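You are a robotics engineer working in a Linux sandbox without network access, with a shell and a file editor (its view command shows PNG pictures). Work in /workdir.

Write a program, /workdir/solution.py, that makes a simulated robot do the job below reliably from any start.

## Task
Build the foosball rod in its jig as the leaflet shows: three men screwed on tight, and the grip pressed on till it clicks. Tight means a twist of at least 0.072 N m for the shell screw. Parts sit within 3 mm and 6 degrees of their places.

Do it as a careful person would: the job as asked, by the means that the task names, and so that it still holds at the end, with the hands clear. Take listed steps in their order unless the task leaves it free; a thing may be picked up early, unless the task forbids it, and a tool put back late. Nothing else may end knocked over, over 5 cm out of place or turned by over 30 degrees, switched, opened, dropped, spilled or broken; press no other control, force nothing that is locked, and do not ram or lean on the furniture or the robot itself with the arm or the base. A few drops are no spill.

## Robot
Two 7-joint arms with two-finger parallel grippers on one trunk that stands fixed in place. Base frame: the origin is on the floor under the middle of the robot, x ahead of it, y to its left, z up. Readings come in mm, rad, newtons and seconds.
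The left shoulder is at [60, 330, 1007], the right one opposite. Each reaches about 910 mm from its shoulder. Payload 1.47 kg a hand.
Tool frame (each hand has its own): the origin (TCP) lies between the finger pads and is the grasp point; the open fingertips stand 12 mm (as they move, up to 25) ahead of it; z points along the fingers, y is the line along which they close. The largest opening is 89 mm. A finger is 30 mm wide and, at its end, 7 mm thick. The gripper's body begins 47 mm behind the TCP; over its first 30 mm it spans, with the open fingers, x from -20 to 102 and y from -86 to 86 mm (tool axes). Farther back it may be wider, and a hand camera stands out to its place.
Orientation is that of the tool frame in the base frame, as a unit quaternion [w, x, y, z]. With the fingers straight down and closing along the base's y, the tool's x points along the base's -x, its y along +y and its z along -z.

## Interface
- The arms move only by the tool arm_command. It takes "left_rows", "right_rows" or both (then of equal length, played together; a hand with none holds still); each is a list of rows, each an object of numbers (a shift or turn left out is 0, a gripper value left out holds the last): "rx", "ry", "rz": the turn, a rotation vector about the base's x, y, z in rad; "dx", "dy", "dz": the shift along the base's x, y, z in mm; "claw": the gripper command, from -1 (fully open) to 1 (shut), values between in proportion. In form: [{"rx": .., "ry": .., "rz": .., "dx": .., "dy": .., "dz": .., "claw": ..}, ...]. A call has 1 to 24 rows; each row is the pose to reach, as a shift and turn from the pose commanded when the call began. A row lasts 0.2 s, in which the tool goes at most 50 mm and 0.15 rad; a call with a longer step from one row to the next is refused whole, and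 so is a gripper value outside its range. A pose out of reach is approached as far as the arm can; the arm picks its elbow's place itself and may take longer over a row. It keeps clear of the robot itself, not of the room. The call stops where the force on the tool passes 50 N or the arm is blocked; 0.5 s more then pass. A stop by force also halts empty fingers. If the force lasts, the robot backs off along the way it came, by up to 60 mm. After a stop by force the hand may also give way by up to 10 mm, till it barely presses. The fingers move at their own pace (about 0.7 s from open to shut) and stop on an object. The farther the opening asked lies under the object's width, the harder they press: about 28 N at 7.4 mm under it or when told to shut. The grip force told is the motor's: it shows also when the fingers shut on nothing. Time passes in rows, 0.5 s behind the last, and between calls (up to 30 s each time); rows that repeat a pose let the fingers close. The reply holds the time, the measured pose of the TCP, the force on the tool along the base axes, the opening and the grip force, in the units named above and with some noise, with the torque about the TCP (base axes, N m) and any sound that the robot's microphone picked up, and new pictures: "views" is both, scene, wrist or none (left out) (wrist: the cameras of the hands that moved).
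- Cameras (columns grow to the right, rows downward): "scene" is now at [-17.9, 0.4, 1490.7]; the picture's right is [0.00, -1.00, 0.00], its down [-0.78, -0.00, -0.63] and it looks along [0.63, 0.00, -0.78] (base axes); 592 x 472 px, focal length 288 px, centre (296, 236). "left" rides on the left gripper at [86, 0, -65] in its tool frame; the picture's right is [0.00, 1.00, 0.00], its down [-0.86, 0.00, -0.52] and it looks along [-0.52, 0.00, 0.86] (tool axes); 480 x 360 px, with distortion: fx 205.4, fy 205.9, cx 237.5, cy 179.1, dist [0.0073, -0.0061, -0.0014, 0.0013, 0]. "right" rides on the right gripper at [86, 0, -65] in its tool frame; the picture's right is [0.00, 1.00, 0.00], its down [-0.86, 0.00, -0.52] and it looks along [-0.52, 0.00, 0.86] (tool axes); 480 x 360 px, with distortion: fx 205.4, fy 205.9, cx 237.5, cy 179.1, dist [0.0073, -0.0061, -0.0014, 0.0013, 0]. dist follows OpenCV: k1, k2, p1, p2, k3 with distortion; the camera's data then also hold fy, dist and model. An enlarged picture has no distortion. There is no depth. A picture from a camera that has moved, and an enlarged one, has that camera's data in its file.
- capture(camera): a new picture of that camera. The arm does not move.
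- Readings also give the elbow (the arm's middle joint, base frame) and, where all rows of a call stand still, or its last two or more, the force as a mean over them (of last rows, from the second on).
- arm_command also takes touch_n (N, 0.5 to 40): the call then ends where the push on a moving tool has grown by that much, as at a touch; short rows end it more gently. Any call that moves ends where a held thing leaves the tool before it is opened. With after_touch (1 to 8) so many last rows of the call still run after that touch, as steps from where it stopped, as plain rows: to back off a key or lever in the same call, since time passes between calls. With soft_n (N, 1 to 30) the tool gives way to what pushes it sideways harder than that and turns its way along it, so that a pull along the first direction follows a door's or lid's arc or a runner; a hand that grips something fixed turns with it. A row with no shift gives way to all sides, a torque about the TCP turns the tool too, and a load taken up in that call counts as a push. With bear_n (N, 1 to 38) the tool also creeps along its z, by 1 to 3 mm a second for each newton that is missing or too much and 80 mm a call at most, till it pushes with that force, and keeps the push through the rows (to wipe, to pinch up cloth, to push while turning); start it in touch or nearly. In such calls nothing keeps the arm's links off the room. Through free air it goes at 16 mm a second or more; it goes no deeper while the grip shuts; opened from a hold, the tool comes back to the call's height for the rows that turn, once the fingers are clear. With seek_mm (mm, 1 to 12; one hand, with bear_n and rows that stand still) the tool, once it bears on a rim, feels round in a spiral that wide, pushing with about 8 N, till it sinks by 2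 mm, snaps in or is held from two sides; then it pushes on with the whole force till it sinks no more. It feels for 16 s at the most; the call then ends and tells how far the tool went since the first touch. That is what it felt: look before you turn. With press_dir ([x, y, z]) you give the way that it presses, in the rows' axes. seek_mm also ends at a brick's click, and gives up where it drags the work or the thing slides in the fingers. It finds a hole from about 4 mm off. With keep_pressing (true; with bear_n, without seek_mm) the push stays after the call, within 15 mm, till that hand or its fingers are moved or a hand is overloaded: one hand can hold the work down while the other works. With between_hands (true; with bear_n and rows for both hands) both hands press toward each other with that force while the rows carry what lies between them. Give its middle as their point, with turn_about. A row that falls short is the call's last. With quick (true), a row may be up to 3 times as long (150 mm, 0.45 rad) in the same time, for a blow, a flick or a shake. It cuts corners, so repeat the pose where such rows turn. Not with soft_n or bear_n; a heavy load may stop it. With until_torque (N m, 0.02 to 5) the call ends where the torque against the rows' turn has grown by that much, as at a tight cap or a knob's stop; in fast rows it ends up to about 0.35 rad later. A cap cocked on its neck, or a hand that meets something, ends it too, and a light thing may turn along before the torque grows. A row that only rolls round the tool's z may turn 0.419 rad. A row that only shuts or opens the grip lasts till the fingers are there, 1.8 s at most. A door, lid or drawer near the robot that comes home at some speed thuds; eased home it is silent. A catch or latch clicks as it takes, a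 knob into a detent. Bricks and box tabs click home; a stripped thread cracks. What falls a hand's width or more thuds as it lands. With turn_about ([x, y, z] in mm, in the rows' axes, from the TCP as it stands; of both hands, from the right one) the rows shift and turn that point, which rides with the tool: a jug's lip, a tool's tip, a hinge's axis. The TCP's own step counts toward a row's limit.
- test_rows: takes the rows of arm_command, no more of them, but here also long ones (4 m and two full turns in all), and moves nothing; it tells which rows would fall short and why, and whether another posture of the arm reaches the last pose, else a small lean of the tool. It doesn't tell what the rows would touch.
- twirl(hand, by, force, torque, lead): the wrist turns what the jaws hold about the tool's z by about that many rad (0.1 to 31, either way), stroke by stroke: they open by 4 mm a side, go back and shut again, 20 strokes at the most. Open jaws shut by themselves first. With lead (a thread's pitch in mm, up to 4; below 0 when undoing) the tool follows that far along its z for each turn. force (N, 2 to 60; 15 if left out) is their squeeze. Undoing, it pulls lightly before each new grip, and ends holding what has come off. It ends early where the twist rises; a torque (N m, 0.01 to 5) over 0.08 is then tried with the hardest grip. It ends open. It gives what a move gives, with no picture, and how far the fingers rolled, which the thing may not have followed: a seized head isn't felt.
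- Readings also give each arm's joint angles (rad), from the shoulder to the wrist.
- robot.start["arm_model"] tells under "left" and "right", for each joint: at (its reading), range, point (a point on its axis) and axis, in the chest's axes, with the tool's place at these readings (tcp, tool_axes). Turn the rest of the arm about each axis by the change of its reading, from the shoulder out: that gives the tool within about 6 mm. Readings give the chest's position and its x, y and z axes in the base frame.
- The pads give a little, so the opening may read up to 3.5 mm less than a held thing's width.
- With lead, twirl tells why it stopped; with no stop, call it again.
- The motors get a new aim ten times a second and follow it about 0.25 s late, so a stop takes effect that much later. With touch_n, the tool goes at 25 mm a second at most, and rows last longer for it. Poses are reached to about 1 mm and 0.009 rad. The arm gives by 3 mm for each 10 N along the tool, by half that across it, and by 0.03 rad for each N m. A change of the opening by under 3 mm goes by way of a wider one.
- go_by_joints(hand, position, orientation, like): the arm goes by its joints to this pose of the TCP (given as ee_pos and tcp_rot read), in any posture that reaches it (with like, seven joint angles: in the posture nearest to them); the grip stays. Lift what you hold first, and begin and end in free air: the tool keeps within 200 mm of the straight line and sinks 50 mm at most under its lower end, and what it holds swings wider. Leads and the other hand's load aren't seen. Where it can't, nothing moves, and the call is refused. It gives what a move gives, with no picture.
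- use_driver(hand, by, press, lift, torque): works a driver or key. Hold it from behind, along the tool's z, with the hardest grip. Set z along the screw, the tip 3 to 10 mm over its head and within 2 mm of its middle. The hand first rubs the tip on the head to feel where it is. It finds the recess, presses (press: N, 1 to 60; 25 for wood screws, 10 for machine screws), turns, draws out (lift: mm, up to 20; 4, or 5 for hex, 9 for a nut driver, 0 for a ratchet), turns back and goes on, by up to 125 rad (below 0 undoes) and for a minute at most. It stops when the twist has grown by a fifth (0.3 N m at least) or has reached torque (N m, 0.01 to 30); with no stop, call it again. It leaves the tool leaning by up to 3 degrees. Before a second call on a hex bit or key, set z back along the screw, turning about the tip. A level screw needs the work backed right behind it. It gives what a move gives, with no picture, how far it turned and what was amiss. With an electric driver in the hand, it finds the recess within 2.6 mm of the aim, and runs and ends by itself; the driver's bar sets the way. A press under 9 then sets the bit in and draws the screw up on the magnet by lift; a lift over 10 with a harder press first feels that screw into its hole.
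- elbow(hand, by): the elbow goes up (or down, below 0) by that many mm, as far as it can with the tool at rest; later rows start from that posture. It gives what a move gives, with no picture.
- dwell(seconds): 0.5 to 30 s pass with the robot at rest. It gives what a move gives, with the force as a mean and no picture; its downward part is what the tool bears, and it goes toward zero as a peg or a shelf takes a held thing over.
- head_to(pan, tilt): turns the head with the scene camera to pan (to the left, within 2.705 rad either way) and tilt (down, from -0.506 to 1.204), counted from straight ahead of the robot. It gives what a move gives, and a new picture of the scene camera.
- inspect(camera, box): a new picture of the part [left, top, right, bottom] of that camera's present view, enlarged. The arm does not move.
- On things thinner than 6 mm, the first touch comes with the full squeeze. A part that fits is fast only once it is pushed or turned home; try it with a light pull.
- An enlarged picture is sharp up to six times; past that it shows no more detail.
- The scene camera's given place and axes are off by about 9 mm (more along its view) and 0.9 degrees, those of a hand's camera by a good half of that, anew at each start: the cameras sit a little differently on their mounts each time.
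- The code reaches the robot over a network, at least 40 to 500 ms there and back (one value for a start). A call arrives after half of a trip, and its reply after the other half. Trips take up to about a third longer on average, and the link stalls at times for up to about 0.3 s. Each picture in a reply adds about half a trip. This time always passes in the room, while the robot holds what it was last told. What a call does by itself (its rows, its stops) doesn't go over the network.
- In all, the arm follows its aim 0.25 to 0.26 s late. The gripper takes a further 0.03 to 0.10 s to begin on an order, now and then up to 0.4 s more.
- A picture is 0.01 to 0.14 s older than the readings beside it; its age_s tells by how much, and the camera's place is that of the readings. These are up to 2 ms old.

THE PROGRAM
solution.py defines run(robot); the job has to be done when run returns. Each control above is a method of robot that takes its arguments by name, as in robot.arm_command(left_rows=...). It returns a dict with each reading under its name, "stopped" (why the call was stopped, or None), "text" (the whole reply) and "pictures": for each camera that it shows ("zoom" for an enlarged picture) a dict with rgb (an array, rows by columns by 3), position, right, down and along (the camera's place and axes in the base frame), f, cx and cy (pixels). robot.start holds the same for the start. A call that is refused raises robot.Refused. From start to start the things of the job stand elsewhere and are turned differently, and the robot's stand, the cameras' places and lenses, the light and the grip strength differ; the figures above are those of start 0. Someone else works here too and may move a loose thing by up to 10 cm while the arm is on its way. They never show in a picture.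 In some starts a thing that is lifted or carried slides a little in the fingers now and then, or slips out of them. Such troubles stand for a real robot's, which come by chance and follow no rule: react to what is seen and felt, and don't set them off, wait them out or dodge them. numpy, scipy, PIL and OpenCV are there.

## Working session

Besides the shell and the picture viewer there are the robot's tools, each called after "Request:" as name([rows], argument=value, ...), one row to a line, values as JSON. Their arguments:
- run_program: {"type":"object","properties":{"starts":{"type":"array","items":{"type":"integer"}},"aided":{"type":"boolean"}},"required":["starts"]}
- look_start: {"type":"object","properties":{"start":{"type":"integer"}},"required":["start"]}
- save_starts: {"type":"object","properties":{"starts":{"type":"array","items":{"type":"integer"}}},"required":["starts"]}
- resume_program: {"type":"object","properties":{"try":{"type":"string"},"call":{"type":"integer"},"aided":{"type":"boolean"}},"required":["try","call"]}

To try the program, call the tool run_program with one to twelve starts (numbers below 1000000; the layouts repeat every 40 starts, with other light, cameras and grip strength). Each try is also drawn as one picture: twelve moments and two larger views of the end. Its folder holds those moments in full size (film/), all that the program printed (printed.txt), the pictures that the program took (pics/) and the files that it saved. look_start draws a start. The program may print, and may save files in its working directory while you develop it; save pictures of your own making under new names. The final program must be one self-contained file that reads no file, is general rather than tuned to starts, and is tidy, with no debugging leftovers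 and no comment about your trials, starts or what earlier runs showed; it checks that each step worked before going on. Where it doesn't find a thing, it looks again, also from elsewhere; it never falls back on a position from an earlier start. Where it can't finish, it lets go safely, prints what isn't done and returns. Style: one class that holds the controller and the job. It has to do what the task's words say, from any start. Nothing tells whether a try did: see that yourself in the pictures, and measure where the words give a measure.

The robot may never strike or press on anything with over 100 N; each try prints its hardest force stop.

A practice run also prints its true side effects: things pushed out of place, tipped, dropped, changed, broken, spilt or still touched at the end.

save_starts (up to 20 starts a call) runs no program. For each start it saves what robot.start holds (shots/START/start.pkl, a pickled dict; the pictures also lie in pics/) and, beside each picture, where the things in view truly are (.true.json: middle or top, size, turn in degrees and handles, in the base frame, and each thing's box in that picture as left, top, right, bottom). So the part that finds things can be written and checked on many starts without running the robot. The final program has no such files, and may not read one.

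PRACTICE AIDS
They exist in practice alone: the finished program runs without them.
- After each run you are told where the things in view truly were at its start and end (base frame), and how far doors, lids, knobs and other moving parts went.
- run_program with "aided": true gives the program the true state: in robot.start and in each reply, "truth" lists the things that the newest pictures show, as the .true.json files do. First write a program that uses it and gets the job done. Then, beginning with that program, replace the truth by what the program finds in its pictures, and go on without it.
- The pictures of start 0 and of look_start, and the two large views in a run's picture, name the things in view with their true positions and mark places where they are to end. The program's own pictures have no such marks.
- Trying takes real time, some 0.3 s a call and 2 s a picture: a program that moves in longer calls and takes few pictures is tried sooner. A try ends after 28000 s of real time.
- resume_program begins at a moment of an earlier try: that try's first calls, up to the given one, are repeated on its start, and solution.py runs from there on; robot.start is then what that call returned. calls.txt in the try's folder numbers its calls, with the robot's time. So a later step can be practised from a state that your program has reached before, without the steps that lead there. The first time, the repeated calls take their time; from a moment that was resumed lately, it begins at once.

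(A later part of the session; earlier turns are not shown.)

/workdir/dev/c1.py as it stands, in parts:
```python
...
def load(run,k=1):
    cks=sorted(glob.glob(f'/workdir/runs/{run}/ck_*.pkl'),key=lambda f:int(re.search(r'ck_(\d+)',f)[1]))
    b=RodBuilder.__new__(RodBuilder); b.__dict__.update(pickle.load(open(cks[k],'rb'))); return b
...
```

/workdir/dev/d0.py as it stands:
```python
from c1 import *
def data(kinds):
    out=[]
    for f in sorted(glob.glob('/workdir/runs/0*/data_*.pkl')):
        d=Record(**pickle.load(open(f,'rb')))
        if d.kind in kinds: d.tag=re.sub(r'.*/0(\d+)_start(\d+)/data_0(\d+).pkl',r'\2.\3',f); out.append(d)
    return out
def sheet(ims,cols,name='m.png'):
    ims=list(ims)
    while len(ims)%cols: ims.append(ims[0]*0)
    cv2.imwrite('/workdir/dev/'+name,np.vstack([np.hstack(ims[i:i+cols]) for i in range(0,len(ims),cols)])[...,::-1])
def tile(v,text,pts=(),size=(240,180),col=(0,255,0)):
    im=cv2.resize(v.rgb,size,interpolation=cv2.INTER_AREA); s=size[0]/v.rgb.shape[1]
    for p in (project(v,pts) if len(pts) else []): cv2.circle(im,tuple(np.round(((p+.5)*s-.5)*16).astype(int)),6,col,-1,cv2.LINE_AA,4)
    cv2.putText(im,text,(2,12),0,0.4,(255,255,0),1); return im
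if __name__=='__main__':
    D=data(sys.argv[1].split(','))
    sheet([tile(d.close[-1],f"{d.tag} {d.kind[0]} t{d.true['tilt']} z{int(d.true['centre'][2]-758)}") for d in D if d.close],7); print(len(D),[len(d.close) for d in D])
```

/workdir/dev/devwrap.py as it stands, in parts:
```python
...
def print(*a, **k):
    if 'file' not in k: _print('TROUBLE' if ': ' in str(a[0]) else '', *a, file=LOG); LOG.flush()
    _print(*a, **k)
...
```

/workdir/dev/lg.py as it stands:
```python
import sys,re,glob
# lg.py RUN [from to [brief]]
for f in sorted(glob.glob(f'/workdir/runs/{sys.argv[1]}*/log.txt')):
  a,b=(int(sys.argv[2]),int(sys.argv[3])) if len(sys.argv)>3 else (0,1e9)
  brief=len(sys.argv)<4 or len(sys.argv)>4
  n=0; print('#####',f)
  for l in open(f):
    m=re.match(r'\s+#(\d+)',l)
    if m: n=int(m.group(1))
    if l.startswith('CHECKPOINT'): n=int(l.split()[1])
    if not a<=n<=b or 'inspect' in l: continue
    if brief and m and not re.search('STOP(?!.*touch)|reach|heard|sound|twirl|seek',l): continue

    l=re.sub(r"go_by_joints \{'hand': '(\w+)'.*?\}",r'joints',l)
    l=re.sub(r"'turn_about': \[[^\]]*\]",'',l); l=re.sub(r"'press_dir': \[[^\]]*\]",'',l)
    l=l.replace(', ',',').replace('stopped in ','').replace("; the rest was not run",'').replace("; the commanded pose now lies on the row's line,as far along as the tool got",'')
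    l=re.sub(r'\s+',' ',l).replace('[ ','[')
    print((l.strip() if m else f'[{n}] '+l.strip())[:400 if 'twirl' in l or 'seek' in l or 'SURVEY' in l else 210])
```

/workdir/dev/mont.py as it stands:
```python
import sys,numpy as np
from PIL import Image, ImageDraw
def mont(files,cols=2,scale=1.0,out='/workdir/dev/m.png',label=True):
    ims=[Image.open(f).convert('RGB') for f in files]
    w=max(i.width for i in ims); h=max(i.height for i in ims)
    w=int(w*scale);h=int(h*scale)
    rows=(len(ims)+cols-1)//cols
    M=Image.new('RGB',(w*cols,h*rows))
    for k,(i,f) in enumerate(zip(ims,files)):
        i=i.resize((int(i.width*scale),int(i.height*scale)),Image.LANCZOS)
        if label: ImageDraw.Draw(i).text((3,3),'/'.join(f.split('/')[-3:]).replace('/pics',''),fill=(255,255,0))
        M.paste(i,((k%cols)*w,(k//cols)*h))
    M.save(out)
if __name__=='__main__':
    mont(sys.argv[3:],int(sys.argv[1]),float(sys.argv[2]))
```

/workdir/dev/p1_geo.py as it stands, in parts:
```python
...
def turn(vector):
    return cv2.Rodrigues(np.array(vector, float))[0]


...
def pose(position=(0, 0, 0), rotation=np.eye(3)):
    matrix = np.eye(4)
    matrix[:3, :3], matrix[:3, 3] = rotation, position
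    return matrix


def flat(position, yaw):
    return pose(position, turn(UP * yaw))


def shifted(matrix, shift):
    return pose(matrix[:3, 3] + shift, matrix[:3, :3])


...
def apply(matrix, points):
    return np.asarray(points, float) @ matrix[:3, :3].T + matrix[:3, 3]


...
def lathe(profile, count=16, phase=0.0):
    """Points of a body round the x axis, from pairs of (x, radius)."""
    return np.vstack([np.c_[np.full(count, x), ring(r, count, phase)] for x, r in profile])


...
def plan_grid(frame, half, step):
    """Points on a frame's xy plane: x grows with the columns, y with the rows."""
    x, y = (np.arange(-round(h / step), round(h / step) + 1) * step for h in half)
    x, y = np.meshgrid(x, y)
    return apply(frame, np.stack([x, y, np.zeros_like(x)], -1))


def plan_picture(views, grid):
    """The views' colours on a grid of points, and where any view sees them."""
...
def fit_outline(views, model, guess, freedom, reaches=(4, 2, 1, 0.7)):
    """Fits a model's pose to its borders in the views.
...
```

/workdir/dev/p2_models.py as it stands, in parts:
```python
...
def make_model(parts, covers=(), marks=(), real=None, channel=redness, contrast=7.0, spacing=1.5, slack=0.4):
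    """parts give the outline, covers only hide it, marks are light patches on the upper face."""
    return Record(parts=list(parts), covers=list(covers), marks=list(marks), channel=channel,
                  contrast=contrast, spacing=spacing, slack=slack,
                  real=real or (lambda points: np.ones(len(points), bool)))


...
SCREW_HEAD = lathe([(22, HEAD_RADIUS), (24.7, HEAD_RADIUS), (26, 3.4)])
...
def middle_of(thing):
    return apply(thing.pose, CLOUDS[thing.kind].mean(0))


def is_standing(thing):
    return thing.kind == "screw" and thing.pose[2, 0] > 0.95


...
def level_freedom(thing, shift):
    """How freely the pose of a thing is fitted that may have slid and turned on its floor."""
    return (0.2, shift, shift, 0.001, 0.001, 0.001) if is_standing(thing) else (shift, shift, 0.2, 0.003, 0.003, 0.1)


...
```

```bash
cd /workdir && python3 dev/lg.py 039_start41 | grep -E 'DROP|LANDED|SEARCH|TROUBLE|PICK|DRAG|TURNOVER|FIT screw|FIT shank' | tail -n 42 | cut -c1-170
```

```text
[321] SEARCH front at [-54. 98. 0.] score 1.71 share 0.88 found [-59.9 97.2 5.1] x [-0.08 1. -0. ] zz 1.0 2s
[321] LANDED front (array([-59., 93., 6.]),5.0,0) mine (array([-60., 97., 5.]),94,np.float64(0.88))
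[322] PICK grip right 1.9 at [51. -327. -2.] to [-80. -420. -2.]
[368] PICK front right 0.3 at [-60. 97. 5.] to [0. -190. 12.]
[381] DROP front from [-50. 45. 35.]
[383] TROUBLE the right front shell: the front shell slipped out of the right hand
[397] SEARCH front at [-36. 46. 0.] score 1.57 share 0.95 found [-48.9 48.2 12. ] x [0.23 0.96 -0.14] zz 0.99 2s
[397] LANDED front (array([-49., 44., 15.]),-13.0,8) mine (array([-49., 48., 12.]),76,np.float64(0.95))
[398] PICK front right 1.3 at [-49. 48. 12.] to [0. -190. 12.]
[424] PICK front right 0.2 at [-138. -362. -13.] to [0. 0. 12.]
[458] PICK front right 0.8 at [24. -512. -13.] to [0. 190. 12.]
[472] DROP front from [31. -472. 34.]
[474] TROUBLE the left front shell: the front shell slipped out of the right hand
[488] SEARCH front at [13. -489. 0.] score 1.89 share 0.96 found [21.4 -500.3 -13.5] x [1. 0.03 0. ] zz 1.0 2s
[488] LANDED front (array([17.,-500., -12.]),-88.0,0) mine (array([21.,-500., -14.]),2,np.float64(0.96))
[489] PICK front right 1.1 at [21. -500. -14.] to [0. 190. 12.]
[513] PICK screw right 0.0 at [-203. -158. -1.] to [-19. 0. 17.]
[517] FIT screw 0.88 moved [-0.01 0.21 -0.8 ] [0 0 0] in jig [-202. -158.1 -18. ]
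[524] DROP screw from [-202. -158. 37.]
[526] TROUBLE inserting the middle screw: the screw slipped out of the right hand
[543] SEARCH screw at [-202. -170. 0.] score 1.71 share 0.77 found [-193.7 -172.2 -15.3] x [0.44 -0.88 0.16] zz 0.97 1s
[543] LANDED screw (array([-195.,-168., -15.]),25.0,84) mine (array([-194.,-172., -15.]),-64,np.float64(0.77))
[544] PICK screw right 4.9 at [-194. -172. -15.] to [-170. -120. -16.]
[548] FIT screw 0.76 moved [-0.13 0.16 -0.02] [0 0 -7] in jig [-201.3 -157. -17.9]
[562] PICK screw left 4.2 at [-187. -120. -15.] to [-19. 0. 17.]
[567] FIT screw 0.51 moved [-2.51 0.94 -0. ] [0 0 -39] in jig [-167.5 -120.9 -16.6]
[567] TROUBLE inserting the middle screw: the screw is not where it was
[582] SEARCH screw at [-196. -117. 0.] score 1.67 share 0.58 found [-184.6 -121.8 -14.7] x [-0.99 0.08 0.11] zz 0.99 1s
[582] PICK screw left 7.0 at [-185. -122. -15.] to [-19. 0. 17.]
[587] FIT screw 0.39 moved [0.32 0.36 -0.01] [0 0 -35] in jig [-168. -123.3 -16.4]
[587] TROUBLE inserting the middle screw: the screw is not where it was
[602] SEARCH screw at [-195. -117. 0.] score 1.62 share 0.54 found [-184.3 -121.7 -14.6] x [-0.99 0.08 0.11] zz 0.99 1s
[602] PICK screw right 6.6 at [-184. -122. -15.] to [-155. -90. -16.]
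[604] FIT screw 0.62 moved [0.22 -0.2 -0.02] [0 0 27] in jig [-167.6 -122.7 -16.3]
[619] PICK screw left 4.1 at [-172. -90. -15.] to [-19. 0. 17.]
[624] FIT screw 0.42 moved [-1.77 0.95 -0.01] [0 0 -24] in jig [-153.2 -91. -16.5]
[633] TROUBLE inserting the middle screw: the screw slipped out of the left hand
[649] SEARCH screw at [-183. -74. 0.] score 1.7 share 0.62 found [-174.1 -76.7 -14.6] x [0.98 -0.15 0.11] zz 0.99 1s
[649] PICK screw right 4.8 at [-174. -77. -15.] to [-155. -90. -16.]
[654] FIT screw 0.42 moved [-0.19 -2.29 -0.01] [0 0 109] in jig [-191.4 -76.5 -16.4]
[654] TROUBLE inserting the middle screw: the screw is not where it was
[656] TROUBLE Not done: inserting the middle screw; inserting the left screw; inserting the right screw; putting the screwdriver back; the grip
```

```bash
cd /workdir && for s in 42 43 44; do python3 dev/lg.py 039_start$s | grep -E '####|LANDED|SEARCH|TROUBLE.*(not|could)|DRAG|TURNOVER' | cut -c1-150; done
```

```text
##### /workdir/runs/039_start42/log.txt
[86] SEARCH back at [-103. 398. 0.] score 1.5 share 0.82 found [-98. 387.8 0.9] x [0.11 -0.95 0.28] zz 0.96 2s
[86] LANDED back (array([-118., 364., -9.]),-90.0,0) mine (array([-113., 364., -10.]),0,1.0)
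[118] TROUBLE the middle back shell: the back shell is not where it was
[132] SEARCH back at [-133. 277. 0.] score 1.92 share 0.98 found [-130.6 279.2 -10.8] x [0.99 0.14 0.01] zz 1.0 2s
[161] SEARCH back at [-136. 279. 0.] score 1.92 share 0.98 found [-132.6 281.2 -11.2] x [0.99 0.1 0.01] zz 1.0 2s
[161] LANDED back (array([-138., 280., -9.]),-84.0,0) mine (array([-133., 281., -11.]),6,np.float64(0.98))
[217] SEARCH back at [-129. 220. 0.] score 1.72 share 0.78 found [-119.6 219.7 -10.4] x [0.2 -0.98 0. ] zz 1.0 2s
[217] LANDED back (array([-16.,190., 10.]),-89.0,4) mine (array([-120., 220., -10.]),-79,np.float64(0.78))
[294] SEARCH grip at [82. -378. 0.] score 1.79 share 0.86 found [82.2 -390.3 -2.4] x [0.01 1. 0.01] zz 1.0 1s
[294] LANDED grip (array([82.,-390., -2.]),-21.0,90) mine (array([82.,-390., -2.]),89,np.float64(0.86))
[347] SEARCH front at [-36. -254. 0.] score 1.8 share 0.97 found [-48.7 -243.6 15.1] x [0.97 -0.14 0.2 ] zz 0.98 2s
[347] LANDED front (array([-54.,-243., 16.]),-98.0,12) mine (array([-49.,-244., 15.]),-8,np.float64(0.97))
[451] SEARCH front at [-62. 86. 0.] score 1.5 share 0.87 found [-68.4 88.3 4.6] x [0.02 -1. -0. ] zz 1.0 2s
[451] LANDED front (array([-68., 93., 6.]),-179.0,0) mine (array([-68., 88., 5.]),-89,np.float64(0.87))
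[544] SEARCH screw at [-153. 86. 0.] score 0.83 share 0.28 found [-146.2 79.6 5.2] x [0.29 -0.4 0.87] zz 0.48 1s
[556] SEARCH screw at [-154. 193. 0.] score 0.79 share 0.27 found [-147.7 187.8 8.2] x [0.11 -0.46 0.88] zz 0.45 1s
[564] SEARCH screw at [108. 199. 0.] score 1.52 share 0.58 found [120.5 198.9 -9.2] x [-0.12 0.04 -0.99] zz 0.13 1s
[564] LANDED screw (array([-19., -0., 22.]),-76.0,0) mine (array([86.,-11., -1.]),105,1.0)
[565] DRAG screw [120. 199. -9.]
##### /workdir/runs/039_start43/log.txt
[138] SEARCH back at [-98. 360. 0.] score 1.8 share 0.98 found [-99. 359.2 -2.3] x [0.98 -0.18 -0. ] zz -0.01 2s
[138] LANDED back (array([-104., 359., -2.]),68.0,90) mine (array([-99.,359., -2.]),-10,np.float64(0.98))
[139] TURNOVER back [-99. 359. -2.]
[167] SEARCH back at [-54. 94. 0.] score 1.68 share 0.82 found [-55.9 93.8 6.5] x [-0.02 -1. 0.02] zz 1.0 2s
[169] TROUBLE the right back shell: the back shell is not where it was
[183] SEARCH back at [-25. 79. 0.] score 1.67 share 0.82 found [-28.9 80. 6.7] x [-0.06 -1. 0.02] zz 1.0 2s
[299] SEARCH front at [-40. 26. 0.] score 1.44 share 0.85 found [-25.5 11.5 21. ] x [0.86 -0.47 0.21] zz 0.98 2s
[299] LANDED front (array([-30., 13., 22.]),-119.0,12) mine (array([-25., 11., 21.]),-29,np.float64(0.85))
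[375] SEARCH front at [-74. -490. 0.] score 1.9 share 0.97 found [-55.2 -499.7 -13.2] x [-0.94 0.34 0.01] zz 1.0 2s
[375] LANDED front (array([-50.,-501., -12.]),70.0,0) mine (array([-55.,-500., -13.]),160,np.float64(0.97))
[446] SEARCH screw at [-73. 492. 0.] score 1.76 share 0.81 found [-71.9 493.5 -1. ] x [0. 0. 1.] zz 0.0 1s
[446] LANDED screw (array([-71.,493., -5.]),12.0,0) mine (array([-72.,494., -1.]),19,np.float64(0.81))
[533] SEARCH screw at [-161. 33. 0.] score 1.77 share 0.78 found [-160.8 33. -1.2] x [0. 0. 1.] zz 0.0 1s
[533] LANDED screw (array([-161., 33., -5.]),-145.0,0) mine (array([-161., 33., -1.]),11,np.float64(0.78))
[599] SEARCH grip at [196. -400. 0.] score 1.82 share 0.83 found [200. -396.2 -2.1] x [-0.23 -0.97 -0.01] zz 1.0 1s
[599] LANDED grip (array([201.,-397., -2.]),167.0,90) mine (array([200.,-396., -2.]),-103,np.float64(0.83))
##### /workdir/runs/039_start44/log.txt
[80] SEARCH back at [-101. 522. 0.] score 1.93 share 1.0 found [-103.8 532.7 -10.8] x [0.98 -0.21 0.01] zz 1.0 2s
[80] LANDED back (array([-109., 534., -9.]),-102.0,0) mine (array([-104., 533., -11.]),-12,np.float64(1.0))
[134] SEARCH back at [-145. 234. 0.] score 1.79 share 0.96 found [-138.9 233.2 -10.1] x [-0.47 0.88 0.04] zz -1.0 2s
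[134] LANDED back (array([-136., 229., -11.]),-152.0,177) mine (array([-139., 233., -10.]),118,np.float64(0.96))
[135] TURNOVER back [-139. 233. -10.]
[166] SEARCH back at [-56. 97. 0.] score 1.64 share 0.78 found [-59.7 98.7 7. ] x [0. -1. 0.02] zz 1.0 2s
[173] TROUBLE the middle back shell: the fingers did not get the back shell
[187] SEARCH back at [6. 81. 0.] score 1.54 share 0.8 found [1.7 81.6 6.8] x [-0.12 -0.99 0.02] zz 1.0 2s
[269] SEARCH back at [-59. -90. 0.] score 1.72 share 0.87 found [-62.6 -90. 6.5] x [-0.08 1. 0.02] zz 1.0 2s
[269] LANDED back (array([-61.,-95., 9.]),5.0,0) mine (array([-63.,-90., 6.]),95,np.float64(0.87))
[321] SEARCH grip at [33. -369. 0.] score 1.87 share 0.89 found [37.8 -388.7 -2. ] x [0.09 -1. -0. ] zz 1.0 1s
[321] LANDED grip (array([37.,-389., -2.]),-11.0,90) mine (array([38.,-389., -2.]),-85,np.float64(0.89))
[391] SEARCH front at [-23. -134. 0.] score 1.77 share 0.97 found [-12.8 -130.2 14.3] x [0.99 0. 0.14] zz 0.99 2s
[391] LANDED front (array([-17.,-131., 16.]),-90.0,9) mine (array([-13.,-130., 14.]),0,np.float64(0.97))
[444] SEARCH front at [-125. -270. 0.] score 1.85 share 0.96 found [-106.9 -273.6 -13.1] x [-1. -0.07 -0. ] zz 1.0 2s
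[444] LANDED front (array([-102.,-274., -12.]),94.0,0) mine (array([-107.,-274., -13.]),-176,np.float64(0.96))
[533] SEARCH front at [-35. -65. 0.] score 1.72 share 0.92 found [-48.2 -60.5 14.2] x [0.31 -0.93 -0.17] zz 0.98 2s
[533] LANDED front (array([-49.,-56., 17.]),-162.0,10) mine (array([-48.,-60., 14.]),-71,np.float64(0.92))
[642] SEARCH screw at [-153. 85. 0.] score 0.79 share 0.23 found [-145.3 80.8 6.1] x [0.33 -0.35 0.88] zz 0.48 1s
[654] SEARCH screw at [-152. 193. 0.] score 0.8 share 0.33 found [-141.2 189.3 5.3] x [0.59 -0.35 0.73] zz 0.68 1s
[666] SEARCH screw at [-81. -95. 0.] score 0.73 share 0.17 found [-75. -102.5 13.2] x [0.4 -0.4 0.83] zz 0.56 1s
[676] SEARCH screw at [-93. 249. 0.] score 0.28 share 0.11 found [-118.5 224.4 26.6] x [0.38 0.06 0.92] zz 0.38 1s
[688] SEARCH screw at [44. 95. 0.] score 0.77 share 0.24 found [47. 88.3 12.7] x [0.12 -0.49 0.86] zz 0.51 1s
[698] SEARCH screw at [79. 235. -1.] score 1.29 share 0.39 found [75.1 206.1 -14.8] x [-0.18 0.98 0.11] zz 0.99 1s
[698] LANDED screw (array([78.,202.,-15.]),7.0,84) mine (array([75.,206.,-15.]),101,np.float64(0.39))
[699] DRAG screw [75. 206. -15.]
[705] TROUBLE inserting the right screw: the screw could not be gripped where it lay
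[719] SEARCH screw at [74. 170. 0.] score 1.76 share 0.66 found [87.3 173.4 -14.6] x [0.09 -0.99 0.11] zz 0.99 1s
[807] SEARCH grip at [-138. -541. 0.] score 1.84 share 0.87 found [-129.6 -562. -2.3] x [-0.37 0.93 0. ] zz 1.0 1s
[807] LANDED grip (array([-130.,-562., -2.]),22.0,90) mine (array([-130.,-562., -2.]),112,np.float64(0.87))
```

```bash
cd /workdir && ls runs/039_start41/fit_0{5,6}*.jpg | tail -n 9; python3 dev/mont.py 4 0.9 runs/039_start41/fit_0548.jpg runs/039_start41/fit_0567.jpg runs/039_start41/fit_0587.jpg runs/039_start41/fit_0604.jpg runs/039_start41/fit_0624.jpg runs/039_start41/fit_0654.jpg && cp dev/m.png dev/m1.png && python3 dev/mont.py 2 0.9 runs/039_start42/search_05*screw.jpg runs/039_start44/search_06*screw.jpg; python3 dev/lg.py 039_start41 619 633; python3 dev/lg.py 039_start44 166 173
```

```text
runs/039_start41/fit_0510.jpg
runs/039_start41/fit_0517.jpg
runs/039_start41/fit_0548.jpg
runs/039_start41/fit_0567.jpg
runs/039_start41/fit_0587.jpg
runs/039_start41/fit_0604.jpg
runs/039_start41/fit_0624.jpg
runs/039_start41/fit_0654.jpg
##### /workdir/runs/039_start41/log.txt
#619 t833 rx5 [515.0,-223.2,813.1] F[0.0,-0.9,-0.8] T[0.03,0.01,-0.02] w17.0 g0.0
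[619] PICK screw left 4.1 at [-172. -90. -15.] to [-19. 0. 17.]
#620 t835 rx2 [515.3,-222.3,861.5] F[-0.1,-0.8,-0.1] T[-0.01,0.0,-0.02] w16.8 g0.0
#621 t837 joints rx0 [300.0,-560.2,1059.5] F[-0.2,0.0,-0.1] T[-0.01,-0.02,0.0] w17.3 g0.1
#622 t841 joints lx0 [505.1,-219.4,863.0] F[0.7,0.3,-0.5] T[-0.02,-0.01,-0.02] w23.5 g0.1
#623 t843 lx3 [504.0,-220.7,816.8] F[1.2,0.4,-0.7] T[0.01,0.01,-0.01] w23.5 g0.2
[624] FIT screw 0.42 moved [-1.77 0.95 -0.01] [0 0 -24] in jig [-153.2 -91. -16.5]
#625 t844 lx2 [504.1,-220.5,783.9] F[-0.8,0.5,0.0] T[-0.02,0.04,0.02] w23.5 g0.0
#626 t845 lx2 [505.6,-221.1,785.8] F[-0.3,-0.1,0.1] T[-0.03,0.01,-0.05] w23.5 g0.0
#627 t847 {'touch_n': 4} lx4 [507.5,-220.0,769.5] F[0.7,0.0,-0.6] T[-0.03,-0.02,0.0] w23.5 g0.1
#628 t848 lx2 [505.8,-220.3,768.6] F[-0.1,0.4,0.6] T[0.0,-0.01,0.0] w23.5 g0.0
#629 t849 lx2 [505.8,-220.1,767.5] F[-0.5,0.2,0.4] T[-0.01,0.01,-0.01] w23.5 g0.0
#630 t850 lx1 [505.8,-220.1,767.5] F[-0.2,0.8,0.6] T[0.04,0.0,-0.04] w8.6 g27.9
#631 t851 lx3 [504.8,-220.1,793.2] F[-0.1,-0.7,0.1] T[0.01,0.0,0.01] w8.6 g27.9
#632 t852 lx2 [504.8,-217.8,827.9] F[-1.1,1.3,-0.6] T[0.0,0.01,-0.01] w8.6 g28.3
#633 t855 lx18 [594.4,-160.6,832.8] F[1.1,1.6,0.6] T[-0.11,0.14,-0.09] w0.2 g20.9 q[0.82,0.74,-0.09,1.6,-0.08,0.29,1.65] STOP:row 11 (left hand): the held thing left the tool; the commanded pose is now the meas
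[633] TROUBLE inserting the middle screw: the screw slipped out of the left hand
##### /workdir/runs/039_start44/log.txt
[166] SEARCH back at [-56. 97. 0.] score 1.64 share 0.78 found [-59.7 98.7 7. ] x [0. -1. 0.02] zz 1.0 2s
[166] SURVEY [('rod',121,25,1.0),('driver',-166,-89,1.0),('grip',10,-326,1.0),('back',-109,414,1.0),('front',-122,-388,1.0),('front',-5,-563,1.0),('front',-109,-273,1.0),('screw',79,235,1.0),('screw',-195,138,1.0),('screw',-208,388,1.0),('back',-60,99,0.78)] 7529
[166] PICK back left 0.7 at [-60. 99. 7.] to [0. 0. 12.]
#167 t232 lx4 [534.4,58.9,835.8] F[-0.3,0.0,0.7] T[0.01,0.02,-0.01] w45.6 g0.0
[168] FIT back 1.00 moved [0.18 0.29 -0.05] [0 0 -3] in jig [-59.6 86.1 11.9]
#169 t234 lx2 [533.1,58.7,804.7] F[0.5,0.3,0.6] T[-0.01,-0.01,-0.02] w45.6 g0.1
#170 t235 {'touch_n': 4} lx4 [532.8,58.5,790.5] F[0.9,-0.1,-0.9] T[-0.02,0.01,0.03] w45.6 g0.0
#171 t236 lx2 [532.8,58.2,787.5] F[0.0,0.0,-0.3] T[-0.02,-0.03,0.0] w45.6 g0.1
#172 t237 lx2 [533.6,58.5,786.7] F[-0.3,0.1,1.1] T[-0.03,-0.02,-0.01] w45.6 g0.0
#173 t239 lx1 [533.6,58.4,786.8] F[-0.1,0.2,-0.4] T[-0.01,0.04,-0.01] w0.0 g15.5
[173] TROUBLE the middle back shell: the fingers did not get the back shell
```

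View /workdir/dev/m1.png

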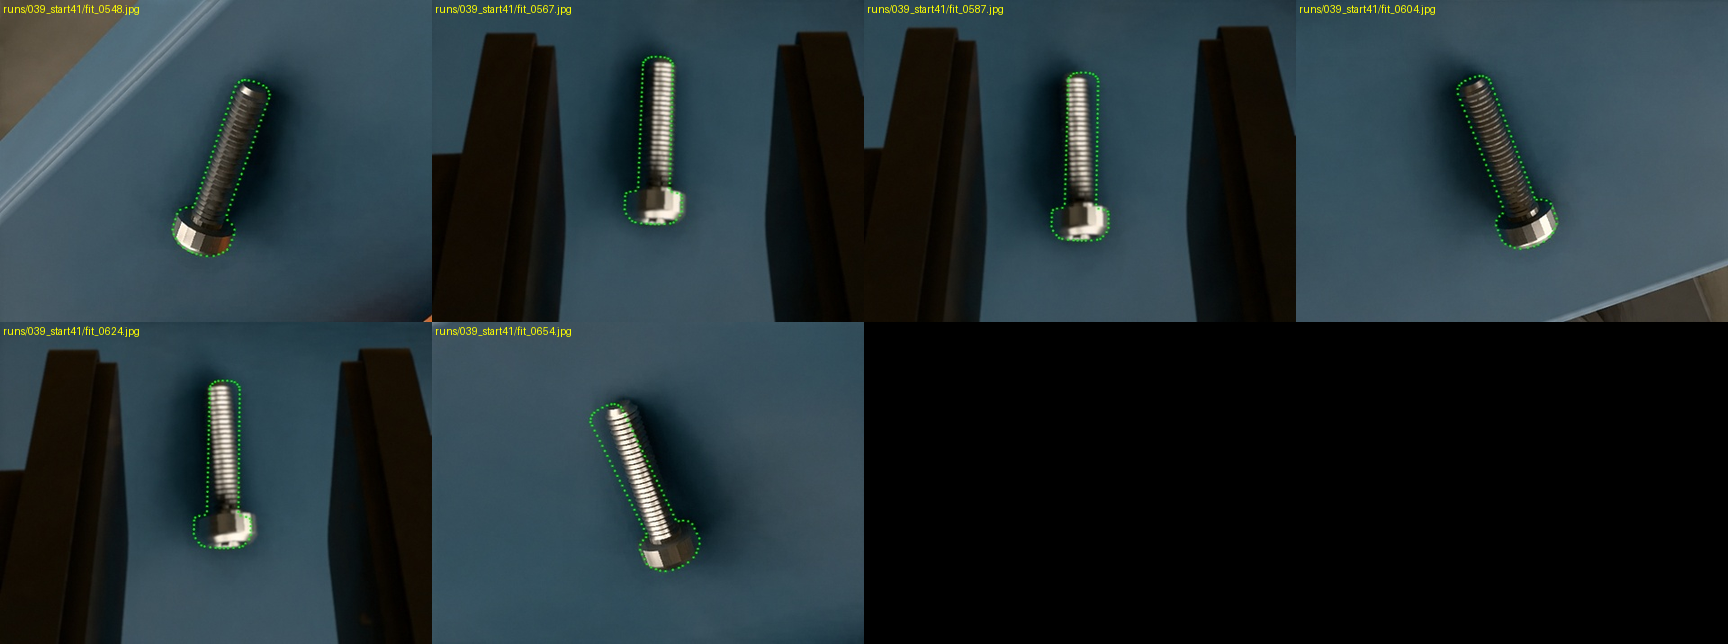

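View /workdir/dev/m.png

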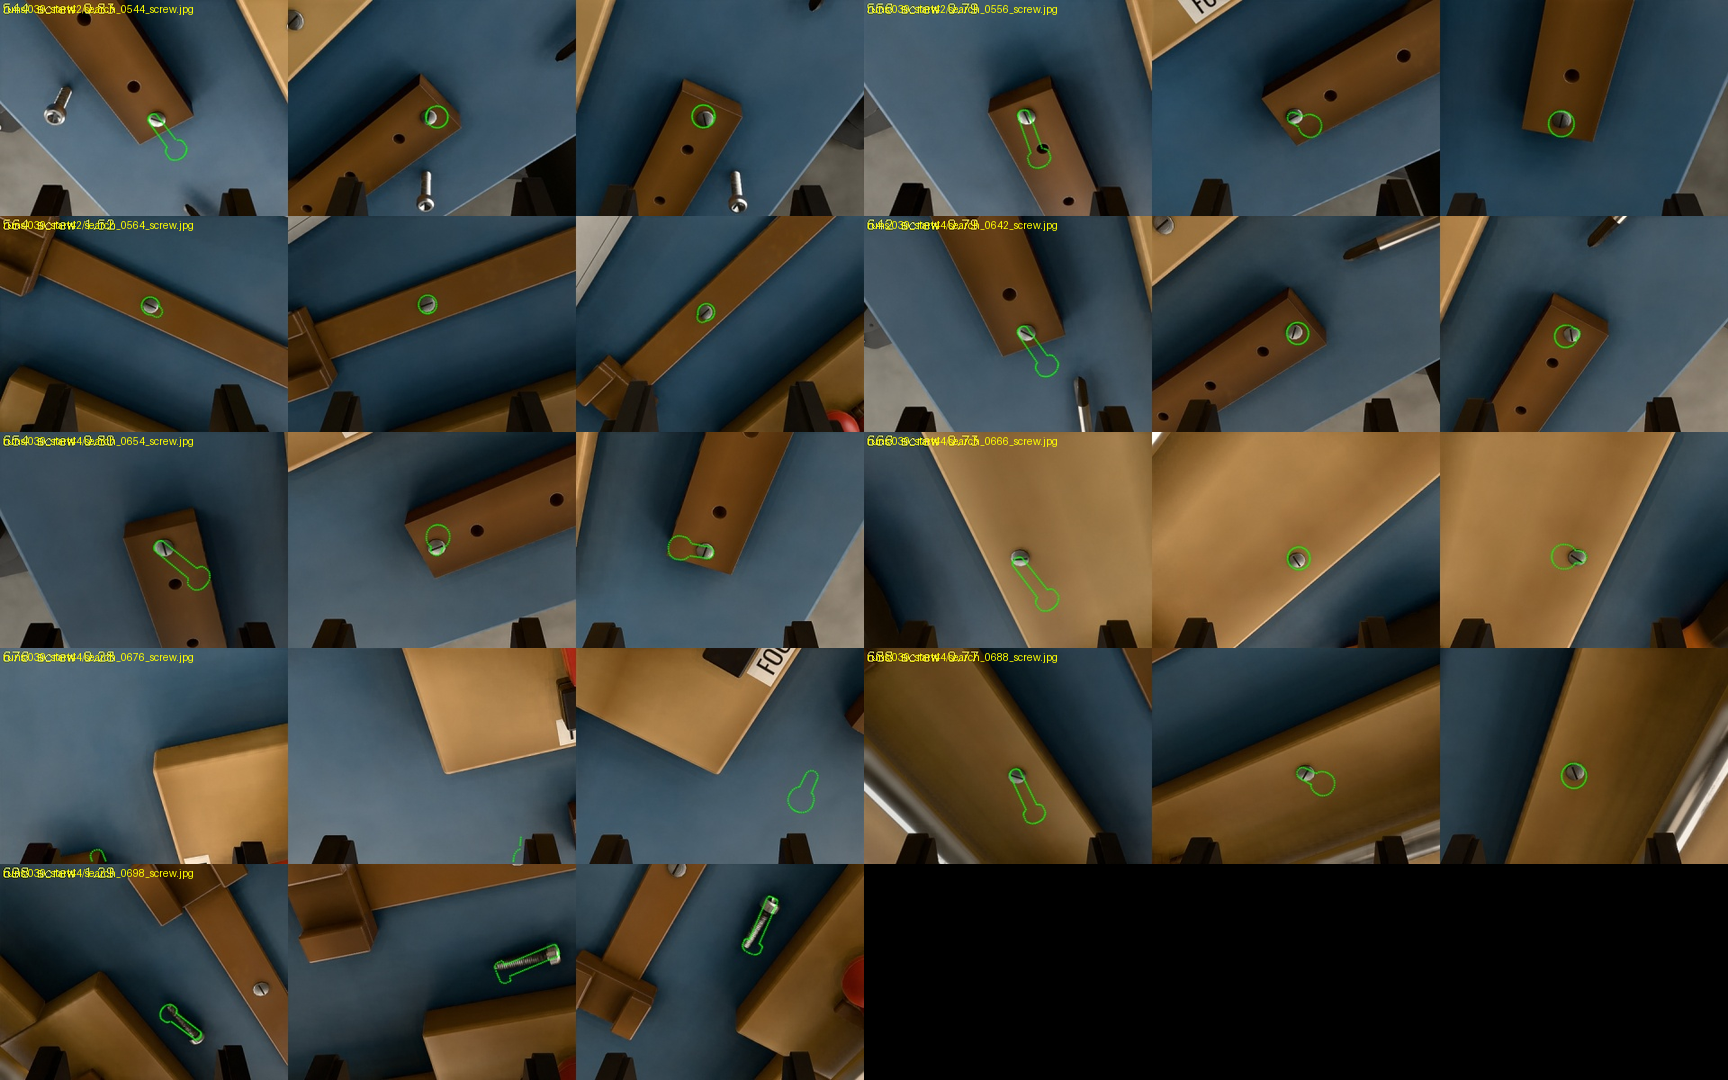

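```bash
cd /workdir/dev && cat > d11.py <<'EOF'
from d1 import *
def chroma(w,off=10):
    def f(rgb):
        l=60*np.log(rgb.astype(np.float32)+off); m=l.mean(-1,keepdims=True)
        return l-m*(1-w)
    return f
D=[d for d in data(['screw'])]
C=dict(pickle.load(open('cases.pkl','rb')))
rng=np.random.default_rng(0)
for name,ch,con,r in (('now',colours_of,8,2.5),('c0',chroma(0),3,2.5),('c0 2.2',chroma(0),3,2.2),('c.15',chroma(.15),3,2.2),('c.3',chroma(.3),4,2.2),('c0 o20',chroma(0,20),2,2.2),('c0 o4',chroma(0,4),3,2.2)):
    M=make_model([SCREW_HEAD,lathe([(0,r-.5),(.6,r),(22,r)])],channel=ch,contrast=con,spacing=0.8)
    E={0:[],1:[]}; S={0:[],1:[]}; R=[]
    for d in D:
        t=C[d.tag]['things'][-1]; c=np.array(d.true['centre']); st=int(is_standing(t))
        if not st and d.true['tilt']<70: continue
        ref,_=fit_outline(d.close,M,t.pose,level_freedom(t,3),(3,2,1,.7))
        if not st:
            rev=flat(middle_of(t),np.pi)@pose(-middle_of(t))@t.pose
            R.append(_-fit_outline(d.close,M,rev,level_freedom(t,3),(4,3,2,1,.7))[1])
        for v in d.close:
            g=shifted(ref,(*rng.normal(0,1.2,2),0))
            p,s=fit_outline([v],M,g,level_freedom(t,6),(4,2,1,.7))
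            E[st].append(np.linalg.norm((apply(p,(24,0,0))-apply(ref,(24,0,0)))[:2])); S[st].append(s)
    print(name,*[f"{k}: err {np.percentile(E[k],[50,90,100])} share {np.percentile(S[k],[0,10,50])}" for k in E],'rev',np.percentile(R,[0,10,50]))
EOF
python3 d11.py; cat > d12.py <<'EOF'
from d1 import *
V,seen,jig,done=pickle.load(open(sorted(glob.glob('/workdir/runs/039_start43/drop_*.pkl'))[-1],'rb'))
grid=plan_grid(jig@pose((-10,50,-5),turn((0,0,np.pi/2))),(520,190),0.6)
im,_=plan_picture(V,grid); im=im.astype(np.uint8)
for y in range(-450,551,50): cv2.putText(im,str(y),(int((y-50+520)/.6),12),0,.4,(255,255,0),1)
for x in range(-150,151,50): cv2.putText(im,str(x),(2,int((-10-x+190)/.6)),0,.4,(255,255,0),1)
cv2.imwrite('m.png',im[...,::-1])
EOF
python3 d12.py
```

```text
now 0: err [0.19 1.08 4.15] share [0.35 0.47 0.65] 1: err [0.15 0.45 0.64] share [0.6  0.72 0.84] rev [0.18 0.24 0.38]
c0 0: err [0.23 0.77 5.64] share [0.34 0.57 0.69] 1: err [0.14 0.5  0.76] share [0.61 0.78 0.89] rev [0.19 0.35 0.4 ]
c0 2.2 0: err [0.23 0.58 3.87] share [0.17 0.68 0.86] 1: err [0.18 0.59 1.97] share [0.36 0.58 0.81] rev [0.3  0.41 0.51]
c.15 0: err [0.23 0.45 0.75] share [0.59 0.76 0.86] 1: err [0.17 0.49 0.52] share [0.58 0.67 0.85] rev [0.31 0.41 0.48]
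c.3 0: err [0.2  0.43 0.65] share [0.62 0.73 0.84] 1: err [0.2  0.44 3.77] share [0.26 0.67 0.87] rev [0.3  0.41 0.49]
c0 o20 0: err [0.21 0.49 2.71] share [0.45 0.7  0.83] 1: err [0.15 0.4  0.65] share [0.41 0.52 0.83] rev [0.34 0.39 0.49]
c0 o4 0: err [0.24 0.53 5.22] share [0.48 0.72 0.86] 1: err [0.2  0.53 4.78] share [0.26 0.56 0.76] rev [0.22 0.32 0.51]
```

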